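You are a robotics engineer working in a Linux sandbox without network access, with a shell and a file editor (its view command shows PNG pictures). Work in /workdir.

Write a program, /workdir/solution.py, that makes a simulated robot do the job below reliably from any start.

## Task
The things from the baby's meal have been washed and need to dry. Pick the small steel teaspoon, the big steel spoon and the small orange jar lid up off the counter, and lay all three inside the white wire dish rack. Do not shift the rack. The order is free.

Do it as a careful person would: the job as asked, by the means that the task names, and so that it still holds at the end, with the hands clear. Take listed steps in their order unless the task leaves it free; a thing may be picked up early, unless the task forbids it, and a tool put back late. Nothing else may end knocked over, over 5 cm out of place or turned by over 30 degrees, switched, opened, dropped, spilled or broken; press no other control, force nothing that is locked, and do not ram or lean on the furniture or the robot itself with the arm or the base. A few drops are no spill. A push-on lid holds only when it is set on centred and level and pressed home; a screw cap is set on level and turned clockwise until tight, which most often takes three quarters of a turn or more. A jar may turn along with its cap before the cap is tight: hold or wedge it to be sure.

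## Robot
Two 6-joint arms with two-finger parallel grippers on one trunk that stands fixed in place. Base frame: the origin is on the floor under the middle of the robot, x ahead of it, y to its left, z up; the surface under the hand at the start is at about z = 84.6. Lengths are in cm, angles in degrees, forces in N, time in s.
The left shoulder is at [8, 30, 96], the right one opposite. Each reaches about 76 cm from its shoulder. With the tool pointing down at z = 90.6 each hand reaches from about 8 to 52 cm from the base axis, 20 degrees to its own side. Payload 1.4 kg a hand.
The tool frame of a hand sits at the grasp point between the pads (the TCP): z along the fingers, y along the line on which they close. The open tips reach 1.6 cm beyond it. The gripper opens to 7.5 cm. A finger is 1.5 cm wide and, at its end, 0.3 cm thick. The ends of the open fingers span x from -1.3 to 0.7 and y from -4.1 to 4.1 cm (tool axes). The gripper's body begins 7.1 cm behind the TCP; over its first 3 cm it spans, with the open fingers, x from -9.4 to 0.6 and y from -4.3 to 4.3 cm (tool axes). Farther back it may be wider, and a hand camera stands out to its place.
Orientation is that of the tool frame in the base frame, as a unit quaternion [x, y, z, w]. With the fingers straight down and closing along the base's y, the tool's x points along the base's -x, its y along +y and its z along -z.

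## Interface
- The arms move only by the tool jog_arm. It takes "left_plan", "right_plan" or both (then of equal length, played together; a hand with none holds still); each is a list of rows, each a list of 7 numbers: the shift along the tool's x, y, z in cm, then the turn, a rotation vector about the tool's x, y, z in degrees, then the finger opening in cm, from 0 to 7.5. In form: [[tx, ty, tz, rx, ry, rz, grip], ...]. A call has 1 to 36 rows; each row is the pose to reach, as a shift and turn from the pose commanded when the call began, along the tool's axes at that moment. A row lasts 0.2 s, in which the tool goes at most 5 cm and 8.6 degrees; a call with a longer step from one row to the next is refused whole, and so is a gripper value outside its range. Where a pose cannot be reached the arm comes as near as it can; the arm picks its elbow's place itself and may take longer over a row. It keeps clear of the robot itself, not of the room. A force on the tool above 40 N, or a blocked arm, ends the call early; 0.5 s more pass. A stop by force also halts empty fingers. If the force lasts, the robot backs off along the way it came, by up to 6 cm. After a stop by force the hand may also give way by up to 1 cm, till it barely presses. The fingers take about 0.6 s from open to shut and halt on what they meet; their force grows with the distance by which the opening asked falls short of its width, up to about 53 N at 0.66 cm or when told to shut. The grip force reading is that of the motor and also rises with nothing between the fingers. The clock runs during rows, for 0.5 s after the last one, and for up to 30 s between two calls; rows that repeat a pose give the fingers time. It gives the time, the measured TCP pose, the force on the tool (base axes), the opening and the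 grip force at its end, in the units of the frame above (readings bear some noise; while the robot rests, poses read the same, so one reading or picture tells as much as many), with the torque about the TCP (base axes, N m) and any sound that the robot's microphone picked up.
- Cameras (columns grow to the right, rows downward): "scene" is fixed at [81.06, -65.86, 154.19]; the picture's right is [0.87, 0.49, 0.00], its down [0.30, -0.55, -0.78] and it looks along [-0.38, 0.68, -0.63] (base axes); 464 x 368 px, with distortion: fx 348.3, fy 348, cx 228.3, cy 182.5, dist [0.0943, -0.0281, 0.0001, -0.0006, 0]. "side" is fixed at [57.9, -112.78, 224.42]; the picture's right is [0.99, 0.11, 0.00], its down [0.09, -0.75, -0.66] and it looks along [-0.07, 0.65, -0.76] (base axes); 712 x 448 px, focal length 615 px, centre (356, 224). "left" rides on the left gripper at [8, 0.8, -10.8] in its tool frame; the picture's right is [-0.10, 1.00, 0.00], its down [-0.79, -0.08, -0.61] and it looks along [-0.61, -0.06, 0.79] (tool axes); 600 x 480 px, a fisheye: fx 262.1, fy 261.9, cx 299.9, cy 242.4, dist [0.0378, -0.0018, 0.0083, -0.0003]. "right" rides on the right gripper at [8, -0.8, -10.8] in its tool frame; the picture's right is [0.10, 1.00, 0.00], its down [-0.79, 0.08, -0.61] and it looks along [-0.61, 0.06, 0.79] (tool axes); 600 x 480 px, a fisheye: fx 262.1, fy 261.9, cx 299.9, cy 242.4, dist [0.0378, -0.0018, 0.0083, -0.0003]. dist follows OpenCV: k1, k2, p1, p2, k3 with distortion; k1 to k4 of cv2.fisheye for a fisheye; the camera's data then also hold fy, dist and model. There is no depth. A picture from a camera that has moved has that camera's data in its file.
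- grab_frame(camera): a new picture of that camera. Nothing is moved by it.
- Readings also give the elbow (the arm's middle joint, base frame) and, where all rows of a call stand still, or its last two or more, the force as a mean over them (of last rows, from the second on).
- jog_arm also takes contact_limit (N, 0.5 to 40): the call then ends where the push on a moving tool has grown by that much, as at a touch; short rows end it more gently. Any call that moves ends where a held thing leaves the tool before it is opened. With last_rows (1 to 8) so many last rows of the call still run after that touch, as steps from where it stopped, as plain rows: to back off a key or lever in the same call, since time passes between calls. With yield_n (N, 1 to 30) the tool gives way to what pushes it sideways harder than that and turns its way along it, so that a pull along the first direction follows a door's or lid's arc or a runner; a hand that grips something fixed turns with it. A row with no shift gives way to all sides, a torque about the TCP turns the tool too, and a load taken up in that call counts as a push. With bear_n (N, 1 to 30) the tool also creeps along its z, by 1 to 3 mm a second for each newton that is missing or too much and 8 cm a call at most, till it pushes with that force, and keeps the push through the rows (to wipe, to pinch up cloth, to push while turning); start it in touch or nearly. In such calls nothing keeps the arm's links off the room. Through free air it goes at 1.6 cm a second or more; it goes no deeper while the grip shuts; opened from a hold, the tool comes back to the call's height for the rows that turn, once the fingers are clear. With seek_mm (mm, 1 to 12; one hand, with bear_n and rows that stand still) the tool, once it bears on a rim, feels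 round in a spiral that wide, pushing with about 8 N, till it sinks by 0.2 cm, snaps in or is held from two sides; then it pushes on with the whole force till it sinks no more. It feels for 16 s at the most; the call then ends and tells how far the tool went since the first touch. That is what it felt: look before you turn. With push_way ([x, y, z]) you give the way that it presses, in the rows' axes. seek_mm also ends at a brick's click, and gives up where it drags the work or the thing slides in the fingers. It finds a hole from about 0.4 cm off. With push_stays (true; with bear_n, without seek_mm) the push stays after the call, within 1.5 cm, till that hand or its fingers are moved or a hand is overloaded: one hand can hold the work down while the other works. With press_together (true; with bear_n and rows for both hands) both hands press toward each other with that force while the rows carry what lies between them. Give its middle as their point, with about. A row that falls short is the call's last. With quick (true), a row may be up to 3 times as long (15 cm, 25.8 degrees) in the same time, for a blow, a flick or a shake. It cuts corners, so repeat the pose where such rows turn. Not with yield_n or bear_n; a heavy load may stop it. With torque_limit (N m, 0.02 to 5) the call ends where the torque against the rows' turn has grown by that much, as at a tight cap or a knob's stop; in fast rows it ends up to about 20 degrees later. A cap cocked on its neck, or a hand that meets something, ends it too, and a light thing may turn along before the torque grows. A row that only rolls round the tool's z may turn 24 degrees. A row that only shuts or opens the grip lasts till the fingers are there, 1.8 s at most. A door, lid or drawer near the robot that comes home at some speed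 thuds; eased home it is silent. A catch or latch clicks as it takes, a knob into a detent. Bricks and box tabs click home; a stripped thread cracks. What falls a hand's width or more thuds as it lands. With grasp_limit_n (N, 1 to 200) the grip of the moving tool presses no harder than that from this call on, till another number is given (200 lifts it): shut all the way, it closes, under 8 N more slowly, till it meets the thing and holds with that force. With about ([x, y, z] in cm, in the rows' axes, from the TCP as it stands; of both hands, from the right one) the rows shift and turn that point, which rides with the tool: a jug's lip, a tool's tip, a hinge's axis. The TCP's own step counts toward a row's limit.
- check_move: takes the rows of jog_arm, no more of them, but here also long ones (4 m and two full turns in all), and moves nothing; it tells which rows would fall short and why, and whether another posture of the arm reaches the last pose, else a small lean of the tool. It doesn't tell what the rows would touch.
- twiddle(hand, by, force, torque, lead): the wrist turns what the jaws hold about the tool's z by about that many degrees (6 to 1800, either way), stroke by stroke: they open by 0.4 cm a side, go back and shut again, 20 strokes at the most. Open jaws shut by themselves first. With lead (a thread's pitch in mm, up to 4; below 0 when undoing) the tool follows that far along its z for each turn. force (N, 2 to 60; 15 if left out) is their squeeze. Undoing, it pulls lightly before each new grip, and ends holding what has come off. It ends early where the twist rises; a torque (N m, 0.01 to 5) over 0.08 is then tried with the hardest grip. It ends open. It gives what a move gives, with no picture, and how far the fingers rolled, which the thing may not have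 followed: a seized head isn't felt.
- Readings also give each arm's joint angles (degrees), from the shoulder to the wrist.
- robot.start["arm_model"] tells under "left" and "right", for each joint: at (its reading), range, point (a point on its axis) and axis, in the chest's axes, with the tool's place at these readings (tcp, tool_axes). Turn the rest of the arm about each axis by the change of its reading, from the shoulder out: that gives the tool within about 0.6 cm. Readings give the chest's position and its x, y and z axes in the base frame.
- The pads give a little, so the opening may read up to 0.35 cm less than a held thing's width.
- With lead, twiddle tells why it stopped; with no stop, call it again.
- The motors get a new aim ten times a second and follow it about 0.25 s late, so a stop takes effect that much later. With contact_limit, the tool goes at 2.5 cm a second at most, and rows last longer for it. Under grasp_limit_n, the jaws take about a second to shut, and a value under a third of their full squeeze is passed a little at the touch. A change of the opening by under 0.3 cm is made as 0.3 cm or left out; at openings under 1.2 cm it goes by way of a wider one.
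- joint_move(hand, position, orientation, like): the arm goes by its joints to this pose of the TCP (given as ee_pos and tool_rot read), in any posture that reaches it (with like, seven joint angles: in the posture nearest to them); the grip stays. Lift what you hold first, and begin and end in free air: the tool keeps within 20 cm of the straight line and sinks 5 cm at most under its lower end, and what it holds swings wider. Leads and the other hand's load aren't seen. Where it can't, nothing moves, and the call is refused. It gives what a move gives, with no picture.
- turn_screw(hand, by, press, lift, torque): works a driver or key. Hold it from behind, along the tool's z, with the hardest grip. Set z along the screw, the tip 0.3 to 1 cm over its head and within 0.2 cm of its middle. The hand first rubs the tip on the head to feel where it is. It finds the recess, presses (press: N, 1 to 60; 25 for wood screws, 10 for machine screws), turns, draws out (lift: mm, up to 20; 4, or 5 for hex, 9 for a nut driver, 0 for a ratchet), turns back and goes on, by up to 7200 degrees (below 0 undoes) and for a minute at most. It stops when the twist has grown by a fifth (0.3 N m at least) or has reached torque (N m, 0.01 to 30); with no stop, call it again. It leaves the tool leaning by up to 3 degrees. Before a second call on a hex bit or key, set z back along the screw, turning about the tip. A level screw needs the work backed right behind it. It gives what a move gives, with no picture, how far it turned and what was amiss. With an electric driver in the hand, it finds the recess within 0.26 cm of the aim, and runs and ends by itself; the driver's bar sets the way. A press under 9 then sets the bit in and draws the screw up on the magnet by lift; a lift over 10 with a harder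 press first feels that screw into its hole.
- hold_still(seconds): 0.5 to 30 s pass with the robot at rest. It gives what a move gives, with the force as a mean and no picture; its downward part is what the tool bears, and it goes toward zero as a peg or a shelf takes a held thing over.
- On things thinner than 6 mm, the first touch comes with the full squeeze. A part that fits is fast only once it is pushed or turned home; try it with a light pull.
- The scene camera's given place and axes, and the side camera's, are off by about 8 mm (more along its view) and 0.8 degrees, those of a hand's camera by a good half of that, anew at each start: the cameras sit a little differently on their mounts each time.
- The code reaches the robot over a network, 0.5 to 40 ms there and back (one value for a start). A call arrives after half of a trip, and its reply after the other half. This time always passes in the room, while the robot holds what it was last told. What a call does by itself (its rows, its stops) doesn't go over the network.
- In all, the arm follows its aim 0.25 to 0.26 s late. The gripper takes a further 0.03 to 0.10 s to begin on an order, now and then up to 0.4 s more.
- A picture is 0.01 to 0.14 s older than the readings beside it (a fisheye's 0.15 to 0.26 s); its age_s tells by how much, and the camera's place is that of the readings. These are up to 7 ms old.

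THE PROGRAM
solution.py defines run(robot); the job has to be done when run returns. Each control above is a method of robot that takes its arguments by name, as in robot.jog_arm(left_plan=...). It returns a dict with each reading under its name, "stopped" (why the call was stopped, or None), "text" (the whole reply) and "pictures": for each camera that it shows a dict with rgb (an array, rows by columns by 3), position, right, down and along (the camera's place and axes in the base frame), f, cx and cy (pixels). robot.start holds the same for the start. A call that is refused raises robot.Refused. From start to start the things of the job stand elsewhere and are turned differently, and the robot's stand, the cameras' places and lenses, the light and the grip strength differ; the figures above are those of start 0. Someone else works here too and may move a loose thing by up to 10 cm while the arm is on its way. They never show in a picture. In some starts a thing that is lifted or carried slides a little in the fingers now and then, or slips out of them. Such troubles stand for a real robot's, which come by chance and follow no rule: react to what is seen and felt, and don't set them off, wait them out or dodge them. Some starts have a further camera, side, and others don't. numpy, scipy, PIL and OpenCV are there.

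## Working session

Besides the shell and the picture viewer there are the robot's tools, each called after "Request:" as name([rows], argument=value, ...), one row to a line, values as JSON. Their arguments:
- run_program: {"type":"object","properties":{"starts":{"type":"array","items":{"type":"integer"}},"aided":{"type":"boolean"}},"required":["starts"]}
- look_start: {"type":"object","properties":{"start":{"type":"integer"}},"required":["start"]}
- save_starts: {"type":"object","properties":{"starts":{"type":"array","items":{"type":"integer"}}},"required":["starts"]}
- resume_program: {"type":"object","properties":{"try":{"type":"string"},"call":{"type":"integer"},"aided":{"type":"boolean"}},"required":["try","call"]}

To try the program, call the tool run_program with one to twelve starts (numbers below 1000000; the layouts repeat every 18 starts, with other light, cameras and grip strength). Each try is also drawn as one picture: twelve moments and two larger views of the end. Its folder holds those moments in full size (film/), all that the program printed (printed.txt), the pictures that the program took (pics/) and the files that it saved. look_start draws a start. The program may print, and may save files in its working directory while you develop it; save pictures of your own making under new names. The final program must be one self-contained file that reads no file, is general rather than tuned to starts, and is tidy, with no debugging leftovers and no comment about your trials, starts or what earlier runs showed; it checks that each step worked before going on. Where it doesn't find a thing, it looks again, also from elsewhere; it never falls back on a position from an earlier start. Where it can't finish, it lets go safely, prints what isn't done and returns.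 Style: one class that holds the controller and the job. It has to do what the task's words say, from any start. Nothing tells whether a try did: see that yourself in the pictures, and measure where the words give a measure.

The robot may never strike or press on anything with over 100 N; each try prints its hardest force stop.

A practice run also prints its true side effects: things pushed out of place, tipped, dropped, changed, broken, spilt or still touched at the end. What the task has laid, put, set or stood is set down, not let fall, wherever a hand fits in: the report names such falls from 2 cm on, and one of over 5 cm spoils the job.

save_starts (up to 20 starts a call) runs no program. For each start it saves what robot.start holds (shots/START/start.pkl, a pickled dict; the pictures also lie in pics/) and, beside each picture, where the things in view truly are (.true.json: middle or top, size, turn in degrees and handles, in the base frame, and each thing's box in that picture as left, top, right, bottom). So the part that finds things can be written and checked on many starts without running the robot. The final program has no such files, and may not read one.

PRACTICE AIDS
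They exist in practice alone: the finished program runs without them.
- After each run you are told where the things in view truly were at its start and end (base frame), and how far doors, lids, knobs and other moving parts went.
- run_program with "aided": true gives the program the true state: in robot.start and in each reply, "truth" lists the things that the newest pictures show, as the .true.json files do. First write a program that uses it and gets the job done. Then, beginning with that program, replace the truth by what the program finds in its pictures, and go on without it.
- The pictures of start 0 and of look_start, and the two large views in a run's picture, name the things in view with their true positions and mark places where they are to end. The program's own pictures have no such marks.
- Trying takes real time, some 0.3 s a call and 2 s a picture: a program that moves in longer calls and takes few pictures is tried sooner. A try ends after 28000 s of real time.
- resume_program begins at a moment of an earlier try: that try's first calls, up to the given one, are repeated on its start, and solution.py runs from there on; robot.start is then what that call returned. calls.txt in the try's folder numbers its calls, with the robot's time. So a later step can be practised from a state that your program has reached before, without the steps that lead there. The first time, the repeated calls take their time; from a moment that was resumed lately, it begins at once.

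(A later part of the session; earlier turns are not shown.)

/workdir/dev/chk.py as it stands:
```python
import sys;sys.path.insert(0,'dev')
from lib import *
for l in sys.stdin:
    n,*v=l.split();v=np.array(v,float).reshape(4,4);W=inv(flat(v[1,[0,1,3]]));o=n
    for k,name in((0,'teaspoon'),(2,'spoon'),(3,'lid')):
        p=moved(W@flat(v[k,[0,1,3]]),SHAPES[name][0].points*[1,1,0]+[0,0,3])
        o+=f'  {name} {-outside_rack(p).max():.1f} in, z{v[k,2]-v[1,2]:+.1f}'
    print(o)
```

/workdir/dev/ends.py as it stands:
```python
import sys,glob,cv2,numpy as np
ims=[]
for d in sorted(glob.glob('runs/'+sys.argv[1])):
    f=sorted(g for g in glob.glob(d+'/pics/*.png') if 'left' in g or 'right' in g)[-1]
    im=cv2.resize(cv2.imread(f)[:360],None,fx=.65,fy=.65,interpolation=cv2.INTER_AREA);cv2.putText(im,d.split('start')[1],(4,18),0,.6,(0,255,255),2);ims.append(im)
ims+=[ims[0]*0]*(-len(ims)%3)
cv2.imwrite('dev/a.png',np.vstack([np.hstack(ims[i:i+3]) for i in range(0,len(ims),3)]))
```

View /workdir/dev/a.png

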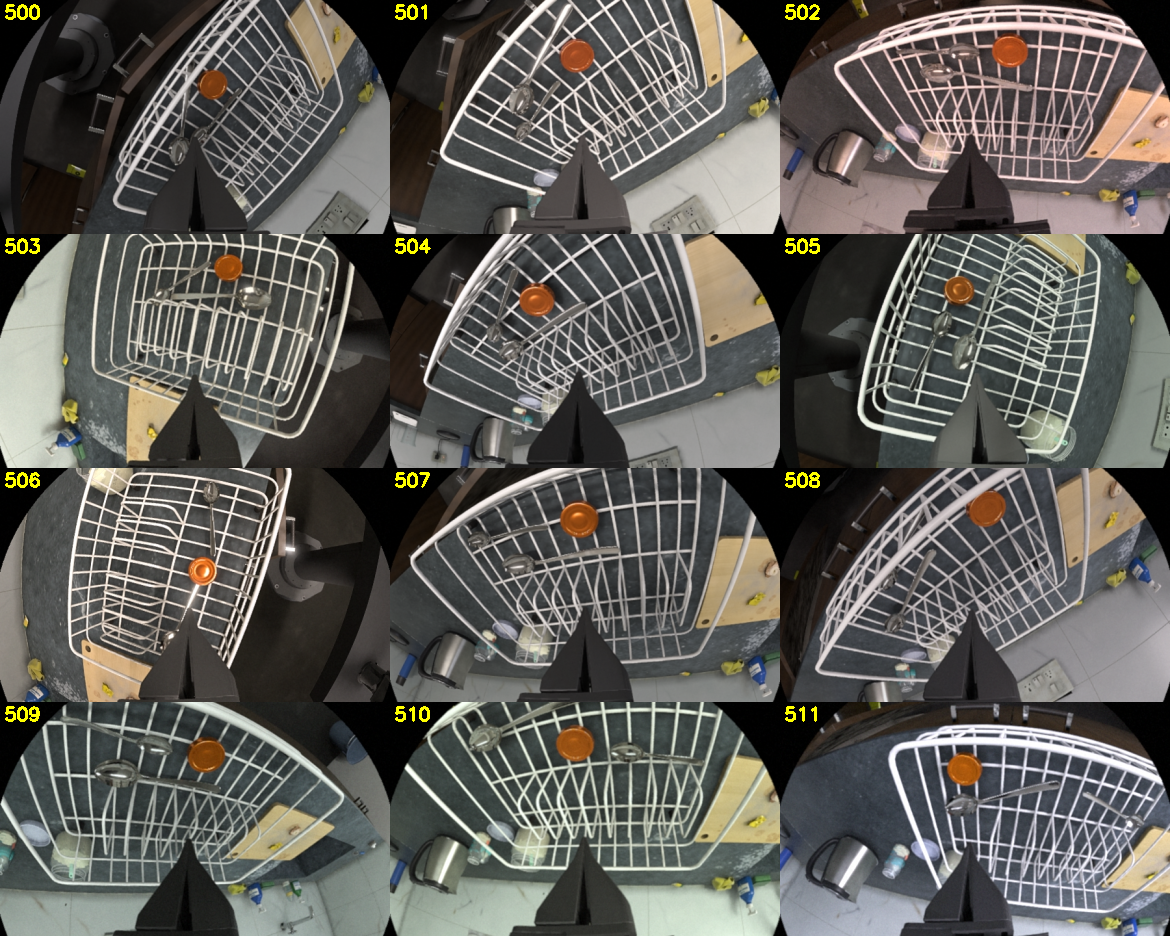

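Request:
run_program(starts=[512,513,514,515,516,517,70001,70006,70013,70017,70024,70030])

```text
start 512: the program ran to its end; ended at 258 s after 91 calls; force stops 0; side effects: none; picture: runs/027_start512/film.png
truly, at the start (base frame, cm): teaspoon middle [40.3, -14.3, 85.7], turned -161.0 degrees; dish rack middle [50.6, 12.8, 91.3], turned -94.0 degrees; spoon middle [47.1, -34.6, 85.9], turned 73.0 degrees; lid middle [53.7, -9.0, 85.6], turned -94.0 degrees; onion end middle [57.4, 49.9, 86.8], turned -24.0 degrees; baby bottle middle [65.6, -24.6, 89.6], turned -119.0 degrees; chopping board middle [63.2, 52.2, 85.6], turned -93.0 degrees; jar lid middle [64.4, -15.7, 85.7], turned -94.0 degrees; lemon peel middle [65.7, 49.3, 86.8], turned -69.0 degrees; electric kettle middle [65.7, -47.8, 94.6], turned -135.0 degrees; teal teat ring middle [72.3, -29.6, 87.7], turned -74.0 degrees; baby bottle hood middle [72.3, -29.6, 88.4], turned -74.0 degrees; kettle switch middle [60.0, -53.4, 103.8], turned to 0.0 degrees (shut 0.0, open 12.0); kettle lid middle [67.7, -45.9, 103.5], turned to -0.0 degrees (shut 0.0, open 80.0); milk powder jar middle [68.4, -6.9, 89.7], turned -94.0 degrees; measuring scoop middle [70.4, -7.3, 89.1], turned 175.0 degrees
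truly, at the end (base frame, cm): teaspoon middle [40.2, 7.1, 88.1], turned 77.0 degrees; dish rack middle [50.6, 12.8, 91.3], turned -94.0 degrees; spoon middle [46.2, 9.3, 88.3], turned -105.0 degrees; lid middle [43.7, 18.8, 88.0], turned -91.0 degrees; kettle switch middle [60.0, -53.4, 103.8], turned to 0.0 degrees (shut 0.0, open 12.0); onion end middle [57.4, 49.9, 86.8], turned -24.0 degrees; kettle lid middle [67.7, -45.9, 103.5], turned to -0.0 degrees (shut 0.0, open 80.0); electric kettle middle [65.7, -47.8, 94.6], turned -135.0 degrees; chopping board middle [63.2, 52.2, 85.6], turned -93.0 degrees; lemon peel middle [65.7, 49.3, 86.8], turned -69.0 degrees; baby bottle middle [65.6, -24.6, 89.6], turned -119.0 degrees
truly, parts that move: kettle switch turns from 0 (shut) to 12 (open) degrees: 0 at the start, 0 to 0 on the way, 0 at the end; kettle lid turns from 0 (shut) to 80 (open) degrees: -0 at the start, -0 to -0 on the way, -0 at the end; right middle cupboard door turns from 0 (shut) to 92 (open) degrees: 7.6 at the start, 7.6 to 7.6 on the way, 7.6 at the end; left middle cupboard door turns from 0 (shut) to 92 (open) degrees: 0 at the start, 0 to 0 on the way, 0 at the end

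start 513: the program ran to its end; ended at 274 s after 97 calls; force stops 0; side effects: none; picture: runs/027_start513/film.png
truly, at the start (base frame, cm): teaspoon middle [43.2, -7.8, 85.7], turned 163.0 degrees; dish rack middle [51.4, 17.5, 91.3], turned -89.0 degrees; spoon middle [47.0, -18.9, 85.9], turned -150.0 degrees; lid middle [56.6, -3.9, 85.6], turned -89.0 degrees; baby bottle middle [70.0, -18.3, 89.6], turned -114.0 degrees; electric kettle middle [72.4, -41.4, 94.6], turned -130.0 degrees; jar lid middle [67.9, -9.5, 85.7], turned -89.0 degrees; onion end middle [54.5, 55.1, 86.8], turned -19.0 degrees; kettle switch middle [67.4, -47.5, 103.8], turned to 0.0 degrees (shut 0.0, open 12.0); baby bottle hood middle [77.2, -22.6, 88.4], turned -69.0 degrees; teal teat ring middle [77.2, -22.6, 87.7], turned -69.0 degrees; kettle lid middle [74.2, -39.3, 103.5], turned to -0.0 degrees (shut 0.0, open 80.0); chopping board middle [60.1, 57.9, 85.6], turned -87.0 degrees; milk powder jar middle [71.0, -0.3, 89.7], turned -89.0 degrees; lemon peel middle [62.8, 55.2, 86.8], turned -64.0 degrees; measuring scoop middle [73.1, -0.6, 89.1], turned -180.0 degrees
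truly, at the end (base frame, cm): teaspoon middle [41.7, 9.1, 88.1], turned 83.0 degrees; dish rack middle [51.4, 17.5, 91.3], turned -89.0 degrees; spoon middle [48.0, 14.9, 88.3], turned -98.0 degrees; lid middle [43.6, 19.3, 88.0], turned -87.0 degrees; kettle switch middle [67.4, -47.5, 103.8], turned to 0.0 degrees (shut 0.0, open 12.0); onion end middle [54.5, 55.1, 86.8], turned -19.0 degrees; kettle lid middle [74.2, -39.3, 103.5], turned to -0.0 degrees (shut 0.0, open 80.0); chopping board middle [60.1, 57.9, 85.6], turned -87.0 degrees; lemon peel middle [62.8, 55.2, 86.8], turned -64.0 degrees; electric kettle middle [72.4, -41.4, 94.6], turned -130.0 degrees
truly, parts that move: kettle switch turns from 0 (shut) to 12 (open) degrees: 0 at the start, 0 to 0 on the way, 0 at the end; kettle lid turns from 0 (shut) to 80 (open) degrees: -0 at the start, -0 to -0 on the way, -0 at the end; right middle cupboard door turns from 0 (shut) to 92 (open) degrees: 10 at the start, 10 to 10 on the way, 10 at the end
the teaspoon does not show where it was

start 514: the program ran to its end; ended at 262 s after 91 calls; force stops 0; side effects: none; picture: runs/027_start514/film.png
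truly, at the start (base frame, cm): teaspoon middle [48.4, -10.4, 85.5], turned -22.0 degrees; dish rack middle [53.7, 14.9, 91.1], turned -89.0 degrees; spoon middle [50.1, -25.8, 85.7], turned 131.0 degrees; lid middle [59.0, -6.4, 85.4], turned -89.0 degrees; onion end middle [56.8, 52.5, 86.6], turned -19.0 degrees; chopping board middle [62.3, 55.3, 85.4], turned -87.0 degrees; lemon peel middle [65.1, 52.7, 86.6], turned -64.0 degrees; baby bottle middle [72.4, -20.8, 89.4], turned -114.0 degrees; jar lid middle [70.3, -12.0, 85.5], turned -89.0 degrees; electric kettle middle [74.9, -43.9, 94.4], turned -130.0 degrees; kettle switch middle [69.8, -50.0, 103.6], turned to 0.0 degrees (shut 0.0, open 12.0); baby bottle hood middle [79.6, -25.1, 88.2], turned -69.0 degrees; teal teat ring middle [79.6, -25.1, 87.5], turned -69.0 degrees; kettle lid middle [76.7, -41.8, 103.3], turned to -0.0 degrees (shut 0.0, open 80.0); plastic cup middle [56.6, -39.0, 51.6], turned -89.0 degrees; milk powder jar middle [73.4, -2.9, 89.5], turned -89.0 degrees
truly, at the end (base frame, cm): teaspoon middle [46.4, 5.7, 87.9], turned -100.0 degrees; dish rack middle [53.7, 14.9, 91.1], turned -89.0 degrees; spoon middle [51.0, 12.9, 88.1], turned -93.0 degrees; lid middle [46.6, 17.0, 87.8], turned -90.0 degrees; onion end middle [56.8, 52.5, 86.6], turned -19.0 degrees; kettle switch middle [69.8, -50.0, 103.6], turned to 0.0 degrees (shut 0.0, open 12.0); chopping board middle [62.3, 55.3, 85.4], turned -87.0 degrees; lemon peel middle [65.1, 52.7, 86.6], turned -64.0 degrees; kettle lid middle [76.7, -41.8, 103.3], turned to -0.0 degrees (shut 0.0, open 80.0)
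truly, parts that move: kettle switch turns from 0 (shut) to 12 (open) degrees: 0 at the start, 0 to 0 on the way, 0 at the end; kettle lid turns from 0 (shut) to 80 (open) degrees: -0 at the start, -0 to -0 on the way, -0 at the end; left middle cupboard door turns from 0 (shut) to 92 (open) degrees: 0 at the start, 0 to 0 on the way, 0 at the end; right middle cupboard door turns from 0 (shut) to 92 (open) degrees: 0 at the start, 0 to 0 on the way, 0 at the end

start 515: the program ran to its end; ended at 260 s after 95 calls; force stops 0; side effects: none; picture: runs/027_start515/film.png
truly, at the start (base frame, cm): teaspoon middle [41.5, -9.4, 86.1], turned -28.0 degrees; dish rack middle [48.4, 17.8, 91.7], turned -85.0 degrees; spoon middle [48.3, -25.6, 86.3], turned 122.0 degrees; lid middle [55.1, -3.2, 86.0], turned -85.0 degrees; onion end middle [49.2, 55.5, 87.2], turned -15.0 degrees; baby bottle middle [69.3, -16.7, 90.0], turned -110.0 degrees; jar lid middle [66.7, -8.1, 86.1], turned -85.0 degrees; electric kettle middle [73.2, -39.6, 95.1], turned -126.0 degrees; kettle switch middle [68.6, -46.0, 104.2], turned to 0.0 degrees (shut 0.0, open 12.0); chopping board middle [54.5, 58.7, 86.0], turned -83.0 degrees; baby bottle hood middle [76.7, -20.5, 88.8], turned -65.0 degrees; teal teat ring middle [76.7, -20.5, 88.1], turned -65.0 degrees; lemon peel middle [57.4, 56.2, 87.2], turned -60.0 degrees; kettle lid middle [74.9, -37.4, 103.9], turned to -0.0 degrees (shut 0.0, open 80.0); milk powder jar middle [69.2, 1.3, 90.1], turned -85.0 degrees; measuring scoop middle [71.3, 1.2, 89.5], turned -176.0 degrees
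truly, at the end (base frame, cm): teaspoon middle [41.8, 8.1, 88.5], turned -94.0 degrees; dish rack middle [48.4, 17.8, 91.7], turned -85.0 degrees; spoon middle [46.1, 16.0, 88.7], turned -89.0 degrees; lid middle [41.0, 19.4, 88.4], turned -80.0 degrees; onion end middle [49.2, 55.5, 87.2], turned -15.0 degrees; kettle switch middle [68.6, -46.0, 104.2], turned to 0.0 degrees (shut 0.0, open 12.0); chopping board middle [54.5, 58.7, 86.0], turned -83.0 degrees; lemon peel middle [57.4, 56.2, 87.2], turned -60.0 degrees; kettle lid middle [74.9, -37.4, 103.9], turned to -0.0 degrees (shut 0.0, open 80.0)
truly, parts that move: kettle switch turns from 0 (shut) to 12 (open) degrees: 0 at the start, 0 to 0 on the way, 0 at the end; kettle lid turns from 0 (shut) to 80 (open) degrees: -0 at the start, -0 to -0 on the way, -0 at the end; right middle cupboard door turns from 0 (shut) to 92 (open) degrees: 0 at the start, 0 to 0 on the way, 0 at the end

start 516: the program ran to its end; ended at 472 s after 160 calls; force stops 0; side effects: none; picture: runs/027_start516/film.png
truly, at the start (base frame, cm): teaspoon middle [50.2, -2.7, 85.8], turned -91.0 degrees; dish rack middle [56.8, 17.6, 91.4], turned -91.0 degrees; spoon middle [50.7, -25.7, 86.0], turned -73.0 degrees; lid middle [61.1, -4.0, 85.7], turned -91.0 degrees; baby bottle middle [73.9, -18.9, 89.7], turned -116.0 degrees; electric kettle middle [75.3, -42.1, 94.8], turned -132.0 degrees; jar lid middle [72.2, -10.0, 85.8], turned -91.0 degrees; kettle switch middle [70.0, -48.0, 103.9], turned to 0.0 degrees (shut 0.0, open 12.0); onion end middle [61.5, 55.0, 86.9], turned -21.0 degrees; baby bottle hood middle [80.8, -23.5, 88.5], turned -71.0 degrees; teal teat ring middle [80.8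, -23.5, 87.8], turned -71.0 degrees; kettle lid middle [77.2, -40.1, 103.6], turned to -0.0 degrees (shut 0.0, open 80.0); left middle cupboard door middle [38.8, 34.0, 45.8], turned to 17.3 degrees (shut 0.0, open 92.0); narrow cupboard door middle [44.0, -43.1, 45.8], turned to 0.0 degrees (shut 0.0, open 92.0)
truly, at the end (base frame, cm): teaspoon middle [51.4, 26.8, 88.2], turned -106.0 degrees; dish rack middle [56.8, 17.6, 91.4], turned -91.0 degrees; spoon middle [48.6, 10.8, 88.4], turned -104.0 degrees; lid middle [51.2, 17.6, 88.5], turned -97.0 degrees; kettle switch middle [70.0, -48.0, 103.9], turned to 0.0 degrees (shut 0.0, open 12.0); onion end middle [61.5, 55.0, 86.9], turned -21.0 degrees; kettle lid middle [77.2, -40.1, 103.6], turned to -0.0 degrees (shut 0.0, open 80.0)
truly, parts that move: kettle switch turns from 0 (shut) to 12 (open) degrees: 0 at the start, 0 to 0 on the way, 0 at the end; kettle lid turns from 0 (shut) to 80 (open) degrees: -0 at the start, -0 to -0 on the way, -0 at the end; left middle cupboard door turns from 0 (shut) to 92 (open) degrees: 17.3 at the start, 17.3 to 17.3 on the way, 17.3 at the end; narrow cupboard door turns from 0 (shut) to 92 (open) degrees: 0 at the start, 0 to 0 on the way, 0 at the end; right middle cupboard door turns from 0 (shut) to 92 (open) degrees: 0 at the start, 0 to 0 on the way, 0 at the end

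start 517: the program ran to its end; ended at 341 s after 119 calls; force stops 0; side effects: none; picture: runs/027_start517/film.png
truly, at the start (base frame, cm): teaspoon middle [46.4, -10.9, 86.1], turned -176.0 degrees; dish rack middle [54.2, 14.9, 91.6], turned -89.0 degrees; spoon middle [47.8, -28.9, 86.3], turned 70.0 degrees; lid middle [59.4, -6.5, 86.0], turned -89.0 degrees; onion end middle [57.3, 52.5, 87.2], turned -19.0 degrees; chopping board middle [62.9, 55.3, 86.0], turned -87.0 degrees; lemon peel middle [65.6, 52.7, 87.2], turned -64.0 degrees; baby bottle middle [72.8, -20.9, 90.0], turned -114.0 degrees; jar lid middle [70.7, -12.1, 86.1], turned -89.0 degrees; electric kettle middle [75.3, -43.9, 95.0], turned -130.0 degrees; kettle switch middle [70.2, -50.1, 104.2], turned to 0.0 degrees (shut 0.0, open 12.0); baby bottle hood middle [80.0, -25.2, 88.8], turned -69.0 degrees; teal teat ring middle [80.0, -25.2, 88.1], turned -69.0 degrees; kettle lid middle [77.0, -41.9, 103.8], turned to -0.0 degrees (shut 0.0, open 80.0); milk powder jar middle [73.8, -2.9, 90.1], turned -89.0 degrees; measuring scoop middle [75.9, -3.2, 89.4], turned -180.0 degrees
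truly, at the end (base frame, cm): teaspoon middle [43.6, 4.8, 88.5], turned 81.0 degrees; dish rack middle [54.2, 14.9, 91.6], turned -89.0 degrees; spoon middle [46.7, 11.1, 88.7], turned -69.0 degrees; lid middle [47.0, 26.2, 88.4], turned 51.0 degrees; onion end middle [57.3, 52.5, 87.2], turned -19.0 degrees; kettle switch middle [70.2, -50.1, 104.2], turned to 0.0 degrees (shut 0.0, open 12.0); chopping board middle [62.9, 55.3, 86.0], turned -87.0 degrees; lemon peel middle [65.6, 52.7, 87.2], turned -64.0 degrees; kettle lid middle [77.0, -41.9, 103.8], turned to -0.0 degrees (shut 0.0, open 80.0)
truly, parts that move: kettle switch turns from 0 (shut) to 12 (open) degrees: 0 at the start, 0 to 0 on the way, 0 at the end; kettle lid turns from 0 (shut) to 80 (open) degrees: -0 at the start, -0 to -0 on the way, -0 at the end; left middle cupboard door turns from 0 (shut) to 92 (open) degrees: 0 at the start, 0 to 0 on the way, 0 at the end; right middle cupboard door turns from 0 (shut) to 92 (open) degrees: 13.2 at the start, 13.2 to 13.2 on the way, 13.2 at the end

start 70001: the program ran to its end; ended at 822 s after 279 calls; force stops 0; side effects: none; picture: runs/027_start70001/film.png
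truly, at the start (base frame, cm): teaspoon middle [49.8, -7.3, 85.8], turned -93.0 degrees; dish rack middle [63.1, 17.1, 91.4], turned 2.0 degrees; spoon middle [55.5, -20.4, 86.0], turned -178.0 degrees; lid middle [60.7, -8.8, 85.7], turned -93.0 degrees; baby bottle middle [73.0, -24.2, 89.7], turned -118.0 degrees; jar lid middle [71.6, -15.3, 85.8], turned -93.0 degrees; onion end middle [63.1, 50.1, 86.9], turned -23.0 degrees; electric kettle middle [73.7, -47.4, 94.8], turned -134.0 degrees; kettle switch middle [68.1, -53.1, 103.9], turned to 0.0 degrees (shut 0.0, open 12.0); baby bottle hood middle [79.8, -29.0, 88.5], turned -73.0 degrees; teal teat ring middle [79.8, -29.0, 87.8], turned -73.0 degrees; kettle lid middle [75.6, -45.5, 103.6], turned to -0.0 degrees (shut 0.0, open 80.0); milk powder jar middle [75.4, -6.4, 89.8], turned -93.0 degrees; tumbler middle [56.1, -17.6, 51.5], turned -93.0 degrees; measuring scoop middle [77.4, -6.8, 89.2], turned 176.0 degrees; chopping board middle [68.8, 52.5, 85.7], turned -91.0 degrees
truly, at the end (base frame, cm): teaspoon middle [62.3, 5.8, 88.2], turned 174.0 degrees; dish rack middle [63.1, 17.1, 91.4], turned 2.0 degrees; spoon middle [61.9, 13.4, 88.4], turned -156.0 degrees; lid middle [67.7, 10.0, 88.1], turned -73.0 degrees; onion end middle [63.1, 50.1, 86.9], turned -23.0 degrees; kettle switch middle [68.1, -53.1, 103.9], turned to 0.0 degrees (shut 0.0, open 12.0); kettle lid middle [75.6, -45.5, 103.6], turned to -0.0 degrees (shut 0.0, open 80.0); chopping board middle [68.8, 52.5, 85.7], turned -91.0 degrees
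truly, parts that move: kettle switch turns from 0 (shut) to 12 (open) degrees: 0 at the start, 0 to 0 on the way, 0 at the end; kettle lid turns from 0 (shut) to 80 (open) degrees: -0 at the start, -0 to -0 on the way, -0 at the end; right middle cupboard door turns from 0 (shut) to 92 (open) degrees: 13 at the start, 13 to 13 on the way, 13 at the end
the spoon does not show where it was
the spoon slipped out of the hand
the fingers missed the teaspoon
the teaspoon does not show where it was
the fingers missed the teaspoon
the fingers missed the teaspoon
the teaspoon slipped out of the hand

start 70006: the program ran to its end; ended at 455 s after 145 calls; force stops 0; side effects: none; picture: runs/027_start70006/film.png
truly, at the start (base frame, cm): teaspoon middle [45.0, 1.0, 85.2], turned -88.0 degrees; dish rack middle [50.4, 21.8, 90.8], turned -88.0 degrees; spoon middle [51.7, -19.8, 85.4], turned 109.0 degrees; lid middle [56.0, 0.5, 85.1], turned -88.0 degrees; electric kettle middle [72.5, -36.7, 94.2], turned -129.0 degrees; kettle switch middle [67.6, -42.9, 103.3], turned to 0.0 degrees (shut 0.0, open 12.0); baby bottle middle [69.7, -13.7, 89.1], turned -113.0 degrees; onion end middle [52.9, 59.4, 86.3], turned -18.0 degrees; jar lid middle [67.4, -4.9, 85.2], turned -88.0 degrees; kettle lid middle [74.3, -34.6, 103.0], turned to -0.0 degrees (shut 0.0, open 80.0); baby bottle hood middle [76.9, -17.8, 87.9], turned -68.0 degrees; teal teat ring middle [76.9, -17.8, 87.2], turned -68.0 degrees; chopping board middle [58.3, 62.3, 85.1], turned -86.0 degrees; lemon peel middle [61.1, 59.7, 86.3], turned -63.0 degrees; narrow cupboard door middle [41.3, -39.6, 45.2], turned to 0.0 degrees (shut 0.0, open 92.0)
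truly, at the end (base frame, cm): teaspoon middle [47.7, 26.8, 87.6], turned -97.0 degrees; dish rack middle [50.4, 21.8, 90.8], turned -88.0 degrees; spoon middle [47.9, 15.1, 87.8], turned -90.0 degrees; lid middle [42.6, 33.0, 87.5], turned -29.0 degrees; kettle switch middle [67.6, -42.9, 103.3], turned to 0.0 degrees (shut 0.0, open 12.0); onion end middle [52.9, 59.4, 86.3], turned -18.0 degrees; kettle lid middle [74.3, -34.6, 103.0], turned to -0.0 degrees (shut 0.0, open 80.0); lemon peel middle [61.1, 59.7, 86.3], turned -63.0 degrees; chopping board middle [58.3, 62.3, 85.1], turned -86.0 degrees; electric kettle middle [72.5, -36.7, 94.2], turned -129.0 degrees
truly, parts that move: kettle switch turns from 0 (shut) to 12 (open) degrees: 0 at the start, 0 to 0 on the way, 0 at the end; kettle lid turns from 0 (shut) to 80 (open) degrees: -0 at the start, -0 to -0 on the way, -0 at the end; narrow cupboard door turns from 0 (shut) to 92 (open) degrees: 0 at the start, 0 to 0 on the way, 0 at the end; right middle cupboard door turns from 0 (shut) to 92 (open) degrees: 0 at the start, 0 to 0 on the way, 0 at the end; left middle cupboard door turns from 0 (shut) to 92 (open) degrees: 0 at the start, 0 to 0 on the way, 0 at the end

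start 70013: the program ran to its end; ended at 268 s after 97 calls; force stops 0; side effects: none; picture: runs/027_start70013/film.png
truly, at the start (base frame, cm): teaspoon middle [41.5, -9.4, 85.8], turned -28.0 degrees; dish rack middle [48.4, 17.8, 91.3], turned -85.0 degrees; spoon middle [48.3, -25.6, 86.0], turned 122.0 degrees; lid middle [55.1, -3.2, 85.7], turned -85.0 degrees; onion end middle [49.2, 55.5, 86.9], turned -15.0 degrees; baby bottle middle [69.3, -16.7, 89.7], turned -110.0 degrees; electric kettle middle [73.2, -39.6, 94.7], turned -126.0 degrees; jar lid middle [66.7, -8.1, 85.7], turned -85.0 degrees; kettle switch middle [68.6, -46.0, 103.9], turned to 0.0 degrees (shut 0.0, open 12.0); chopping board middle [54.5, 58.7, 85.7], turned -83.0 degrees; baby bottle hood middle [76.7, -20.5, 88.4], turned -65.0 degrees; teal teat ring middle [76.7, -20.5, 87.8], turned -65.0 degrees; lemon peel middle [57.4, 56.2, 86.9], turned -60.0 degrees; kettle lid middle [74.9, -37.4, 103.5], turned to -0.0 degrees (shut 0.0, open 80.0); milk powder jar middle [69.2, 1.3, 89.8], turned -85.0 degrees; tumbler middle [51.7, -12.5, 51.5], turned -85.0 degrees
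truly, at the end (base frame, cm): teaspoon middle [41.1, 8.3, 88.2], turned -93.0 degrees; dish rack middle [48.4, 17.8, 91.3], turned -85.0 degrees; spoon middle [45.9, 15.3, 88.4], turned -89.0 degrees; lid middle [40.8, 19.4, 88.1], turned -81.0 degrees; onion end middle [49.2, 55.5, 86.9], turned -15.0 degrees; kettle switch middle [68.6, -46.0, 103.9], turned to 0.0 degrees (shut 0.0, open 12.0); chopping board middle [54.5, 58.7, 85.7], turned -83.0 degrees; lemon peel middle [57.4, 56.2, 86.9], turned -60.0 degrees; kettle lid middle [74.9, -37.4, 103.5], turned to -0.0 degrees (shut 0.0, open 80.0)
truly, parts that move: kettle switch turns from 0 (shut) to 12 (open) degrees: 0 at the start, 0 to 0 on the way, 0 at the end; kettle lid turns from 0 (shut) to 80 (open) degrees: -0 at the start, -0 to -0 on the way, -0 at the end; right middle cupboard door turns from 0 (shut) to 92 (open) degrees: 17.1 at the start, 17.1 to 17.1 on the way, 17.1 at the end

start 70017: the program ran to its end; ended at 285 s after 97 calls; force stops 0; side effects: none; picture: runs/027_start70017/film.png
truly, at the start (base frame, cm): teaspoon middle [48.0, -5.0, 85.1], turned 10.0 degrees; dish rack middle [54.3, 19.0, 90.7], turned -84.0 degrees; spoon middle [55.1, -20.1, 85.3], turned 126.0 degrees; lid middle [61.1, -2.0, 85.0], turned -84.0 degrees; onion end middle [54.6, 56.7, 86.2], turned -14.0 degrees; baby bottle middle [75.6, -15.3, 89.0], turned -109.0 degrees; jar lid middle [72.8, -6.7, 85.1], turned -84.0 degrees; electric kettle middle [79.7, -38.1, 94.1], turned -125.0 degrees; kettle switch middle [75.1, -44.6, 103.2], turned to 0.0 degrees (shut 0.0, open 12.0); chopping board middle [59.9, 59.9, 85.0], turned -83.0 degrees; kettle lid middle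 [81.3, -35.9, 102.9], turned to -0.0 degrees (shut 0.0, open 80.0); lemon peel middle [62.9, 57.5, 86.2], turned -59.0 degrees; baby bottle hood middle [83.0, -19.1, 87.8], turned -64.0 degrees; teal teat ring middle [83.0, -19.1, 87.1], turned -64.0 degrees
truly, at the end (base frame, cm): teaspoon middle [51.8, 10.1, 87.5], turned -68.0 degrees; dish rack middle [54.3, 19.0, 90.7], turned -84.0 degrees; spoon middle [45.1, 15.0, 87.7], turned -70.0 degrees; lid middle [48.1, 21.5, 87.4], turned -89.0 degrees; onion end middle [54.6, 56.7, 86.2], turned -14.0 degrees; chopping board middle [59.9, 59.9, 85.0], turned -83.0 degrees; lemon peel middle [62.9, 57.5, 86.2], turned -59.0 degrees; kettle switch middle [75.1, -44.6, 103.2], turned to 0.0 degrees (shut 0.0, open 12.0)
truly, parts that move: kettle switch turns from 0 (shut) to 12 (open) degrees: 0 at the start, 0 to 0 on the way, 0 at the end; kettle lid turns from 0 (shut) to 80 (open) degrees: -0 at the start, -0 to -0 on the way, -0 at the end; right middle cupboard door turns from 0 (shut) to 92 (open) degrees: 0 at the start, 0 to 0 on the way, 0 at the end

start 70024: the program ran to its end; ended at 463 s after 155 calls; force stops 0; side effects: none; picture: runs/027_start70024/film.png
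truly, at the start (base frame, cm): teaspoon middle [45.0, 1.0, 86.3], turned -88.0 degrees; dish rack middle [50.4, 21.8, 91.9], turned -88.0 degrees; spoon middle [51.7, -19.8, 86.5], turned 109.0 degrees; lid middle [56.0, 0.5, 86.2], turned -88.0 degrees; electric kettle middle [72.5, -36.7, 95.3], turned -129.0 degrees; baby bottle middle [69.7, -13.7, 90.2], turned -113.0 degrees; kettle switch middle [67.6, -42.9, 104.5], turned to 0.0 degrees (shut 0.0, open 12.0); onion end middle [52.9, 59.4, 87.4], turned -18.0 degrees; jar lid middle [67.4, -4.9, 86.3], turned -88.0 degrees; kettle lid middle [74.3, -34.6, 104.1], turned to -0.0 degrees (shut 0.0, open 80.0); baby bottle hood middle [76.9, -17.8, 89.0], turned -68.0 degrees; teal teat ring middle [76.9, -17.8, 88.3], turned -68.0 degrees; plastic cup middle [54.2, -32.1, 52.4], turned -88.0 degrees; chopping board middle [58.3, 62.3, 86.2], turned -86.0 degrees; lemon peel middle [61.1, 59.7, 87.4], turned -63.0 degrees; narrow cupboard door middle [36.9, -40.2, 46.3], turned to 15.1 degrees (shut 0.0, open 92.0)
truly, at the end (base frame, cm): teaspoon middle [48.2, 20.9, 88.8], turned -92.0 degrees; dish rack middle [50.4, 21.8, 91.9], turned -88.0 degrees; spoon middle [45.6, 14.1, 88.9], turned -72.0 degrees; lid middle [42.9, 29.8, 88.6], turned 6.0 degrees; kettle switch middle [67.6, -42.9, 104.5], turned to 0.0 degrees (shut 0.0, open 12.0); onion end middle [52.9, 59.4, 87.4], turned -18.0 degrees; kettle lid middle [74.3, -34.6, 104.1], turned to -0.0 degrees (shut 0.0, open 80.0); lemon peel middle [61.1, 59.7, 87.4], turned -63.0 degrees; chopping board middle [58.3, 62.3, 86.2], turned -86.0 degrees; electric kettle middle [72.5, -36.7, 95.3], turned -129.0 degrees
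truly, parts that move: kettle switch turns from 0 (shut) to 12 (open) degrees: 0 at the start, 0 to 0 on the way, 0 at the end; kettle lid turns from 0 (shut) to 80 (open) degrees: -0 at the start, -0 to -0 on the way, -0 at the end; narrow cupboard door turns from 0 (shut) to 92 (open) degrees: 15.1 at the start, 15.1 to 15.1 on the way, 15.1 at the end; right middle cupboard door turns from 0 (shut) to 92 (open) degrees: 0 at the start, 0 to 0 on the way, 0 at the end

start 70030: the program ran to its end; ended at 318 s after 111 calls; force stops 0; side effects: none; picture: runs/027_start70030/film.png
truly, at the start (base frame, cm): teaspoon middle [48.4, -10.4, 84.9], turned -22.0 degrees; dish rack middle [53.7, 14.9, 90.4], turned -89.0 degrees; spoon middle [50.1, -25.8, 85.0], turned 131.0 degrees; lid middle [59.0, -6.4, 84.7], turned -89.0 degrees; onion end middle [56.8, 52.5, 85.9], turned -19.0 degrees; chopping board middle [62.3, 55.3, 84.7], turned -87.0 degrees; lemon peel middle [65.1, 52.7, 85.9], turned -64.0 degrees; baby bottle middle [72.4, -20.8, 88.7], turned -114.0 degrees; jar lid middle [70.3, -12.0, 84.8], turned -89.0 degrees; electric kettle middle [74.9, -43.9, 93.8], turned -130.0 degrees; kettle switch middle [69.8, -50.0, 103.0], turned to 0.0 degrees (shut 0.0, open 12.0); baby bottle hood middle [79.6, -25.1, 87.5], turned -69.0 degrees; teal teat ring middle [79.6, -25.1, 86.8], turned -69.0 degrees; kettle lid middle [76.7, -41.8, 102.6], turned to -0.0 degrees (shut 0.0, open 80.0); milk powder jar middle [73.4, -2.9, 88.8], turned -89.0 degrees; measuring scoop middle [75.5, -3.1, 88.2], turned -180.0 degrees
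truly, at the end (base frame, cm): teaspoon middle [45.9, 6.7, 87.3], turned -94.0 degrees; dish rack middle [53.7, 14.9, 90.4], turned -89.0 degrees; spoon middle [51.1, 12.0, 87.4], turned -93.0 degrees; lid middle [46.6, 17.0, 87.2], turned -86.0 degrees; onion end middle [56.8, 52.5, 85.9], turned -19.0 degrees; kettle switch middle [69.8, -50.0, 103.0], turned to 0.0 degrees (shut 0.0, open 12.0); chopping board middle [62.3, 55.3, 84.7], turned -87.0 degrees; lemon peel middle [65.1, 52.7, 85.9], turned -64.0 degrees; kettle lid middle [76.7, -41.8, 102.6], turned to -0.0 degrees (shut 0.0, open 80.0)
truly, parts that move: kettle switch turns from 0 (shut) to 12 (open) degrees: 0 at the start, 0 to 0 on the way, 0 at the end; kettle lid turns from 0 (shut) to 80 (open) degrees: -0 at the start, -0 to -0 on the way, -0 at the end; right middle cupboard door turns from 0 (shut) to 92 (open) degrees: 0 at the start, 0 to 0 on the way, 0 at the end
the teaspoon does not show where it was
```

```bash
cd /workdir; python3 dev/chk.py <<'E'
512 40.2 7.1 88.1 77 50.6 12.8 91.3 -94 46.2 9.3 88.3 -105 43.7 18.8 88.0 0
513 41.7 9.1 88.1 83 51.4 17.5 91.3 -89 48.0 14.9 88.3 -98 43.6 19.3 88.0 0
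514 46.4 5.7 87.9 -100 53.7 14.9 91.1 -89 51.0 12.9 88.1 -93 46.6 17.0 87.8 0
515 41.8 8.1 88.5 -94 48.4 17.8 91.7 -85 46.1 16.0 88.7 -89 41.0 19.4 88.4 0
516 51.4 26.8 88.2 -106 56.8 17.6 91.4 -91 48.6 10.8 88.4 -104 51.2 17.6 88.5 0
517 43.6 4.8 88.5 81 54.2 14.9 91.6 -89 46.7 11.1 88.7 -69 47.0 26.2 88.4 0
70001 62.3 5.8 88.2 174 63.1 17.1 91.4 2 61.9 13.4 88.4 -156 67.7 10.0 88.1 0
70006 47.7 26.8 87.6 -97 50.4 21.8 90.8 -88 47.9 15.1 87.8 -90 42.6 33.0 87.5 0
70013 41.1 8.3 88.2 -93 48.4 17.8 91.3 -85 45.9 15.3 88.4 -89 40.8 19.4 88.1 0
70017 51.8 10.1 87.5 -68 54.3 19.0 90.7 -84 45.1 15.0 87.7 -70 48.1 21.5 87.4 0
70024 48.2 20.9 88.8 -92 50.4 21.8 91.9 -88 45.6 14.1 88.9 -72 42.9 29.8 88.6 0
70030 45.9 6.7 87.3 -94 53.7 14.9 90.4 -89 51.1 12.0 87.4 -93 46.6 17.0 87.2 0
E
python3 dev/ends.py '027*'; md5sum solution.py runs/027_start512/solution.py; cat runs/02[67]*/printed.txt | sort | uniq -c; grep -l "does not show" runs/02[67]*/printed.txt | wc -l; grep -niE "#.*(start|trial|run |debug)|\"\"\".*(trial|debug|earlier)" solution.py
```

```text
512  teaspoon 2.3 in, z-3.2  spoon 5.3 in, z-3.0  lid 4.0 in, z-3.3
513  teaspoon 2.5 in, z-3.2  spoon 6.5 in, z-3.0  lid 3.6 in, z-3.3
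514  teaspoon 2.4 in, z-3.2  spoon 7.0 in, z-3.0  lid 4.3 in, z-3.3
515  teaspoon 2.3 in, z-3.2  spoon 7.4 in, z-3.0  lid 4.1 in, z-3.3
516  teaspoon 2.4 in, z-3.2  spoon 2.2 in, z-3.0  lid 5.7 in, z-2.9
517  teaspoon 1.4 in, z-3.1  spoon 2.6 in, z-2.9  lid 4.3 in, z-3.2
70001  teaspoon 1.1 in, z-3.2  spoon 5.6 in, z-3.0  lid 4.1 in, z-3.3
70006  teaspoon 6.3 in, z-3.2  spoon 2.4 in, z-3.0  lid 3.9 in, z-3.3
70013  teaspoon 2.6 in, z-3.1  spoon 6.7 in, z-2.9  lid 3.9 in, z-3.2
70017  teaspoon 3.0 in, z-3.2  spoon 1.5 in, z-3.0  lid 5.4 in, z-3.3
70024  teaspoon 9.7 in, z-3.1  spoon 1.7 in, z-3.0  lid 4.1 in, z-3.3
70030  teaspoon 3.3 in, z-3.1  spoon 6.1 in, z-3.0  lid 4.3 in, z-3.2
17994562f1a1c64b76e6fefdb7505788  solution.py
17994562f1a1c64b76e6fefdb7505788  runs/027_start512/solution.py
      3 the fingers missed the teaspoon
      5 the spoon does not show where it was
      3 the spoon slipped out of the hand
      3 the teaspoon does not show where it was
      1 the teaspoon slipped out of the hand
7
```

View /workdir/dev/a.png

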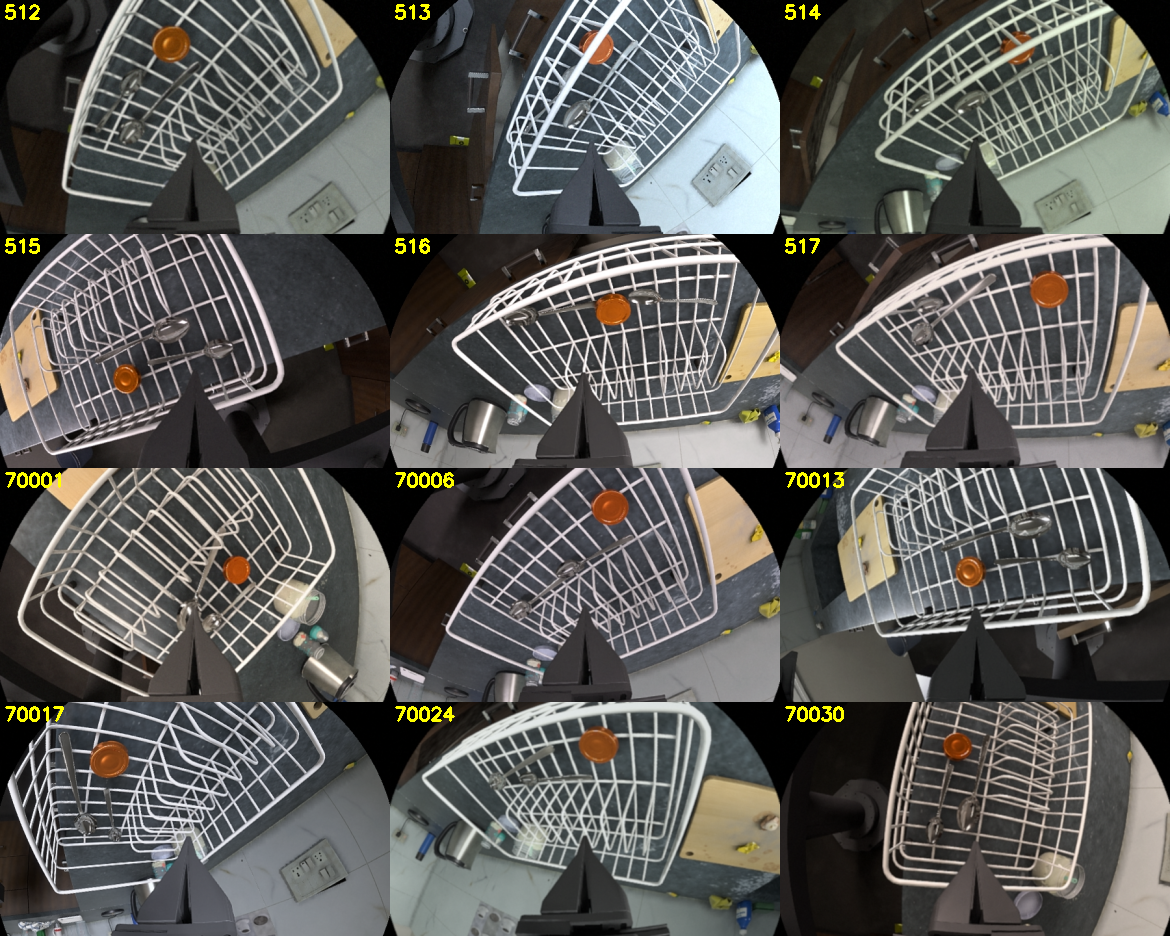

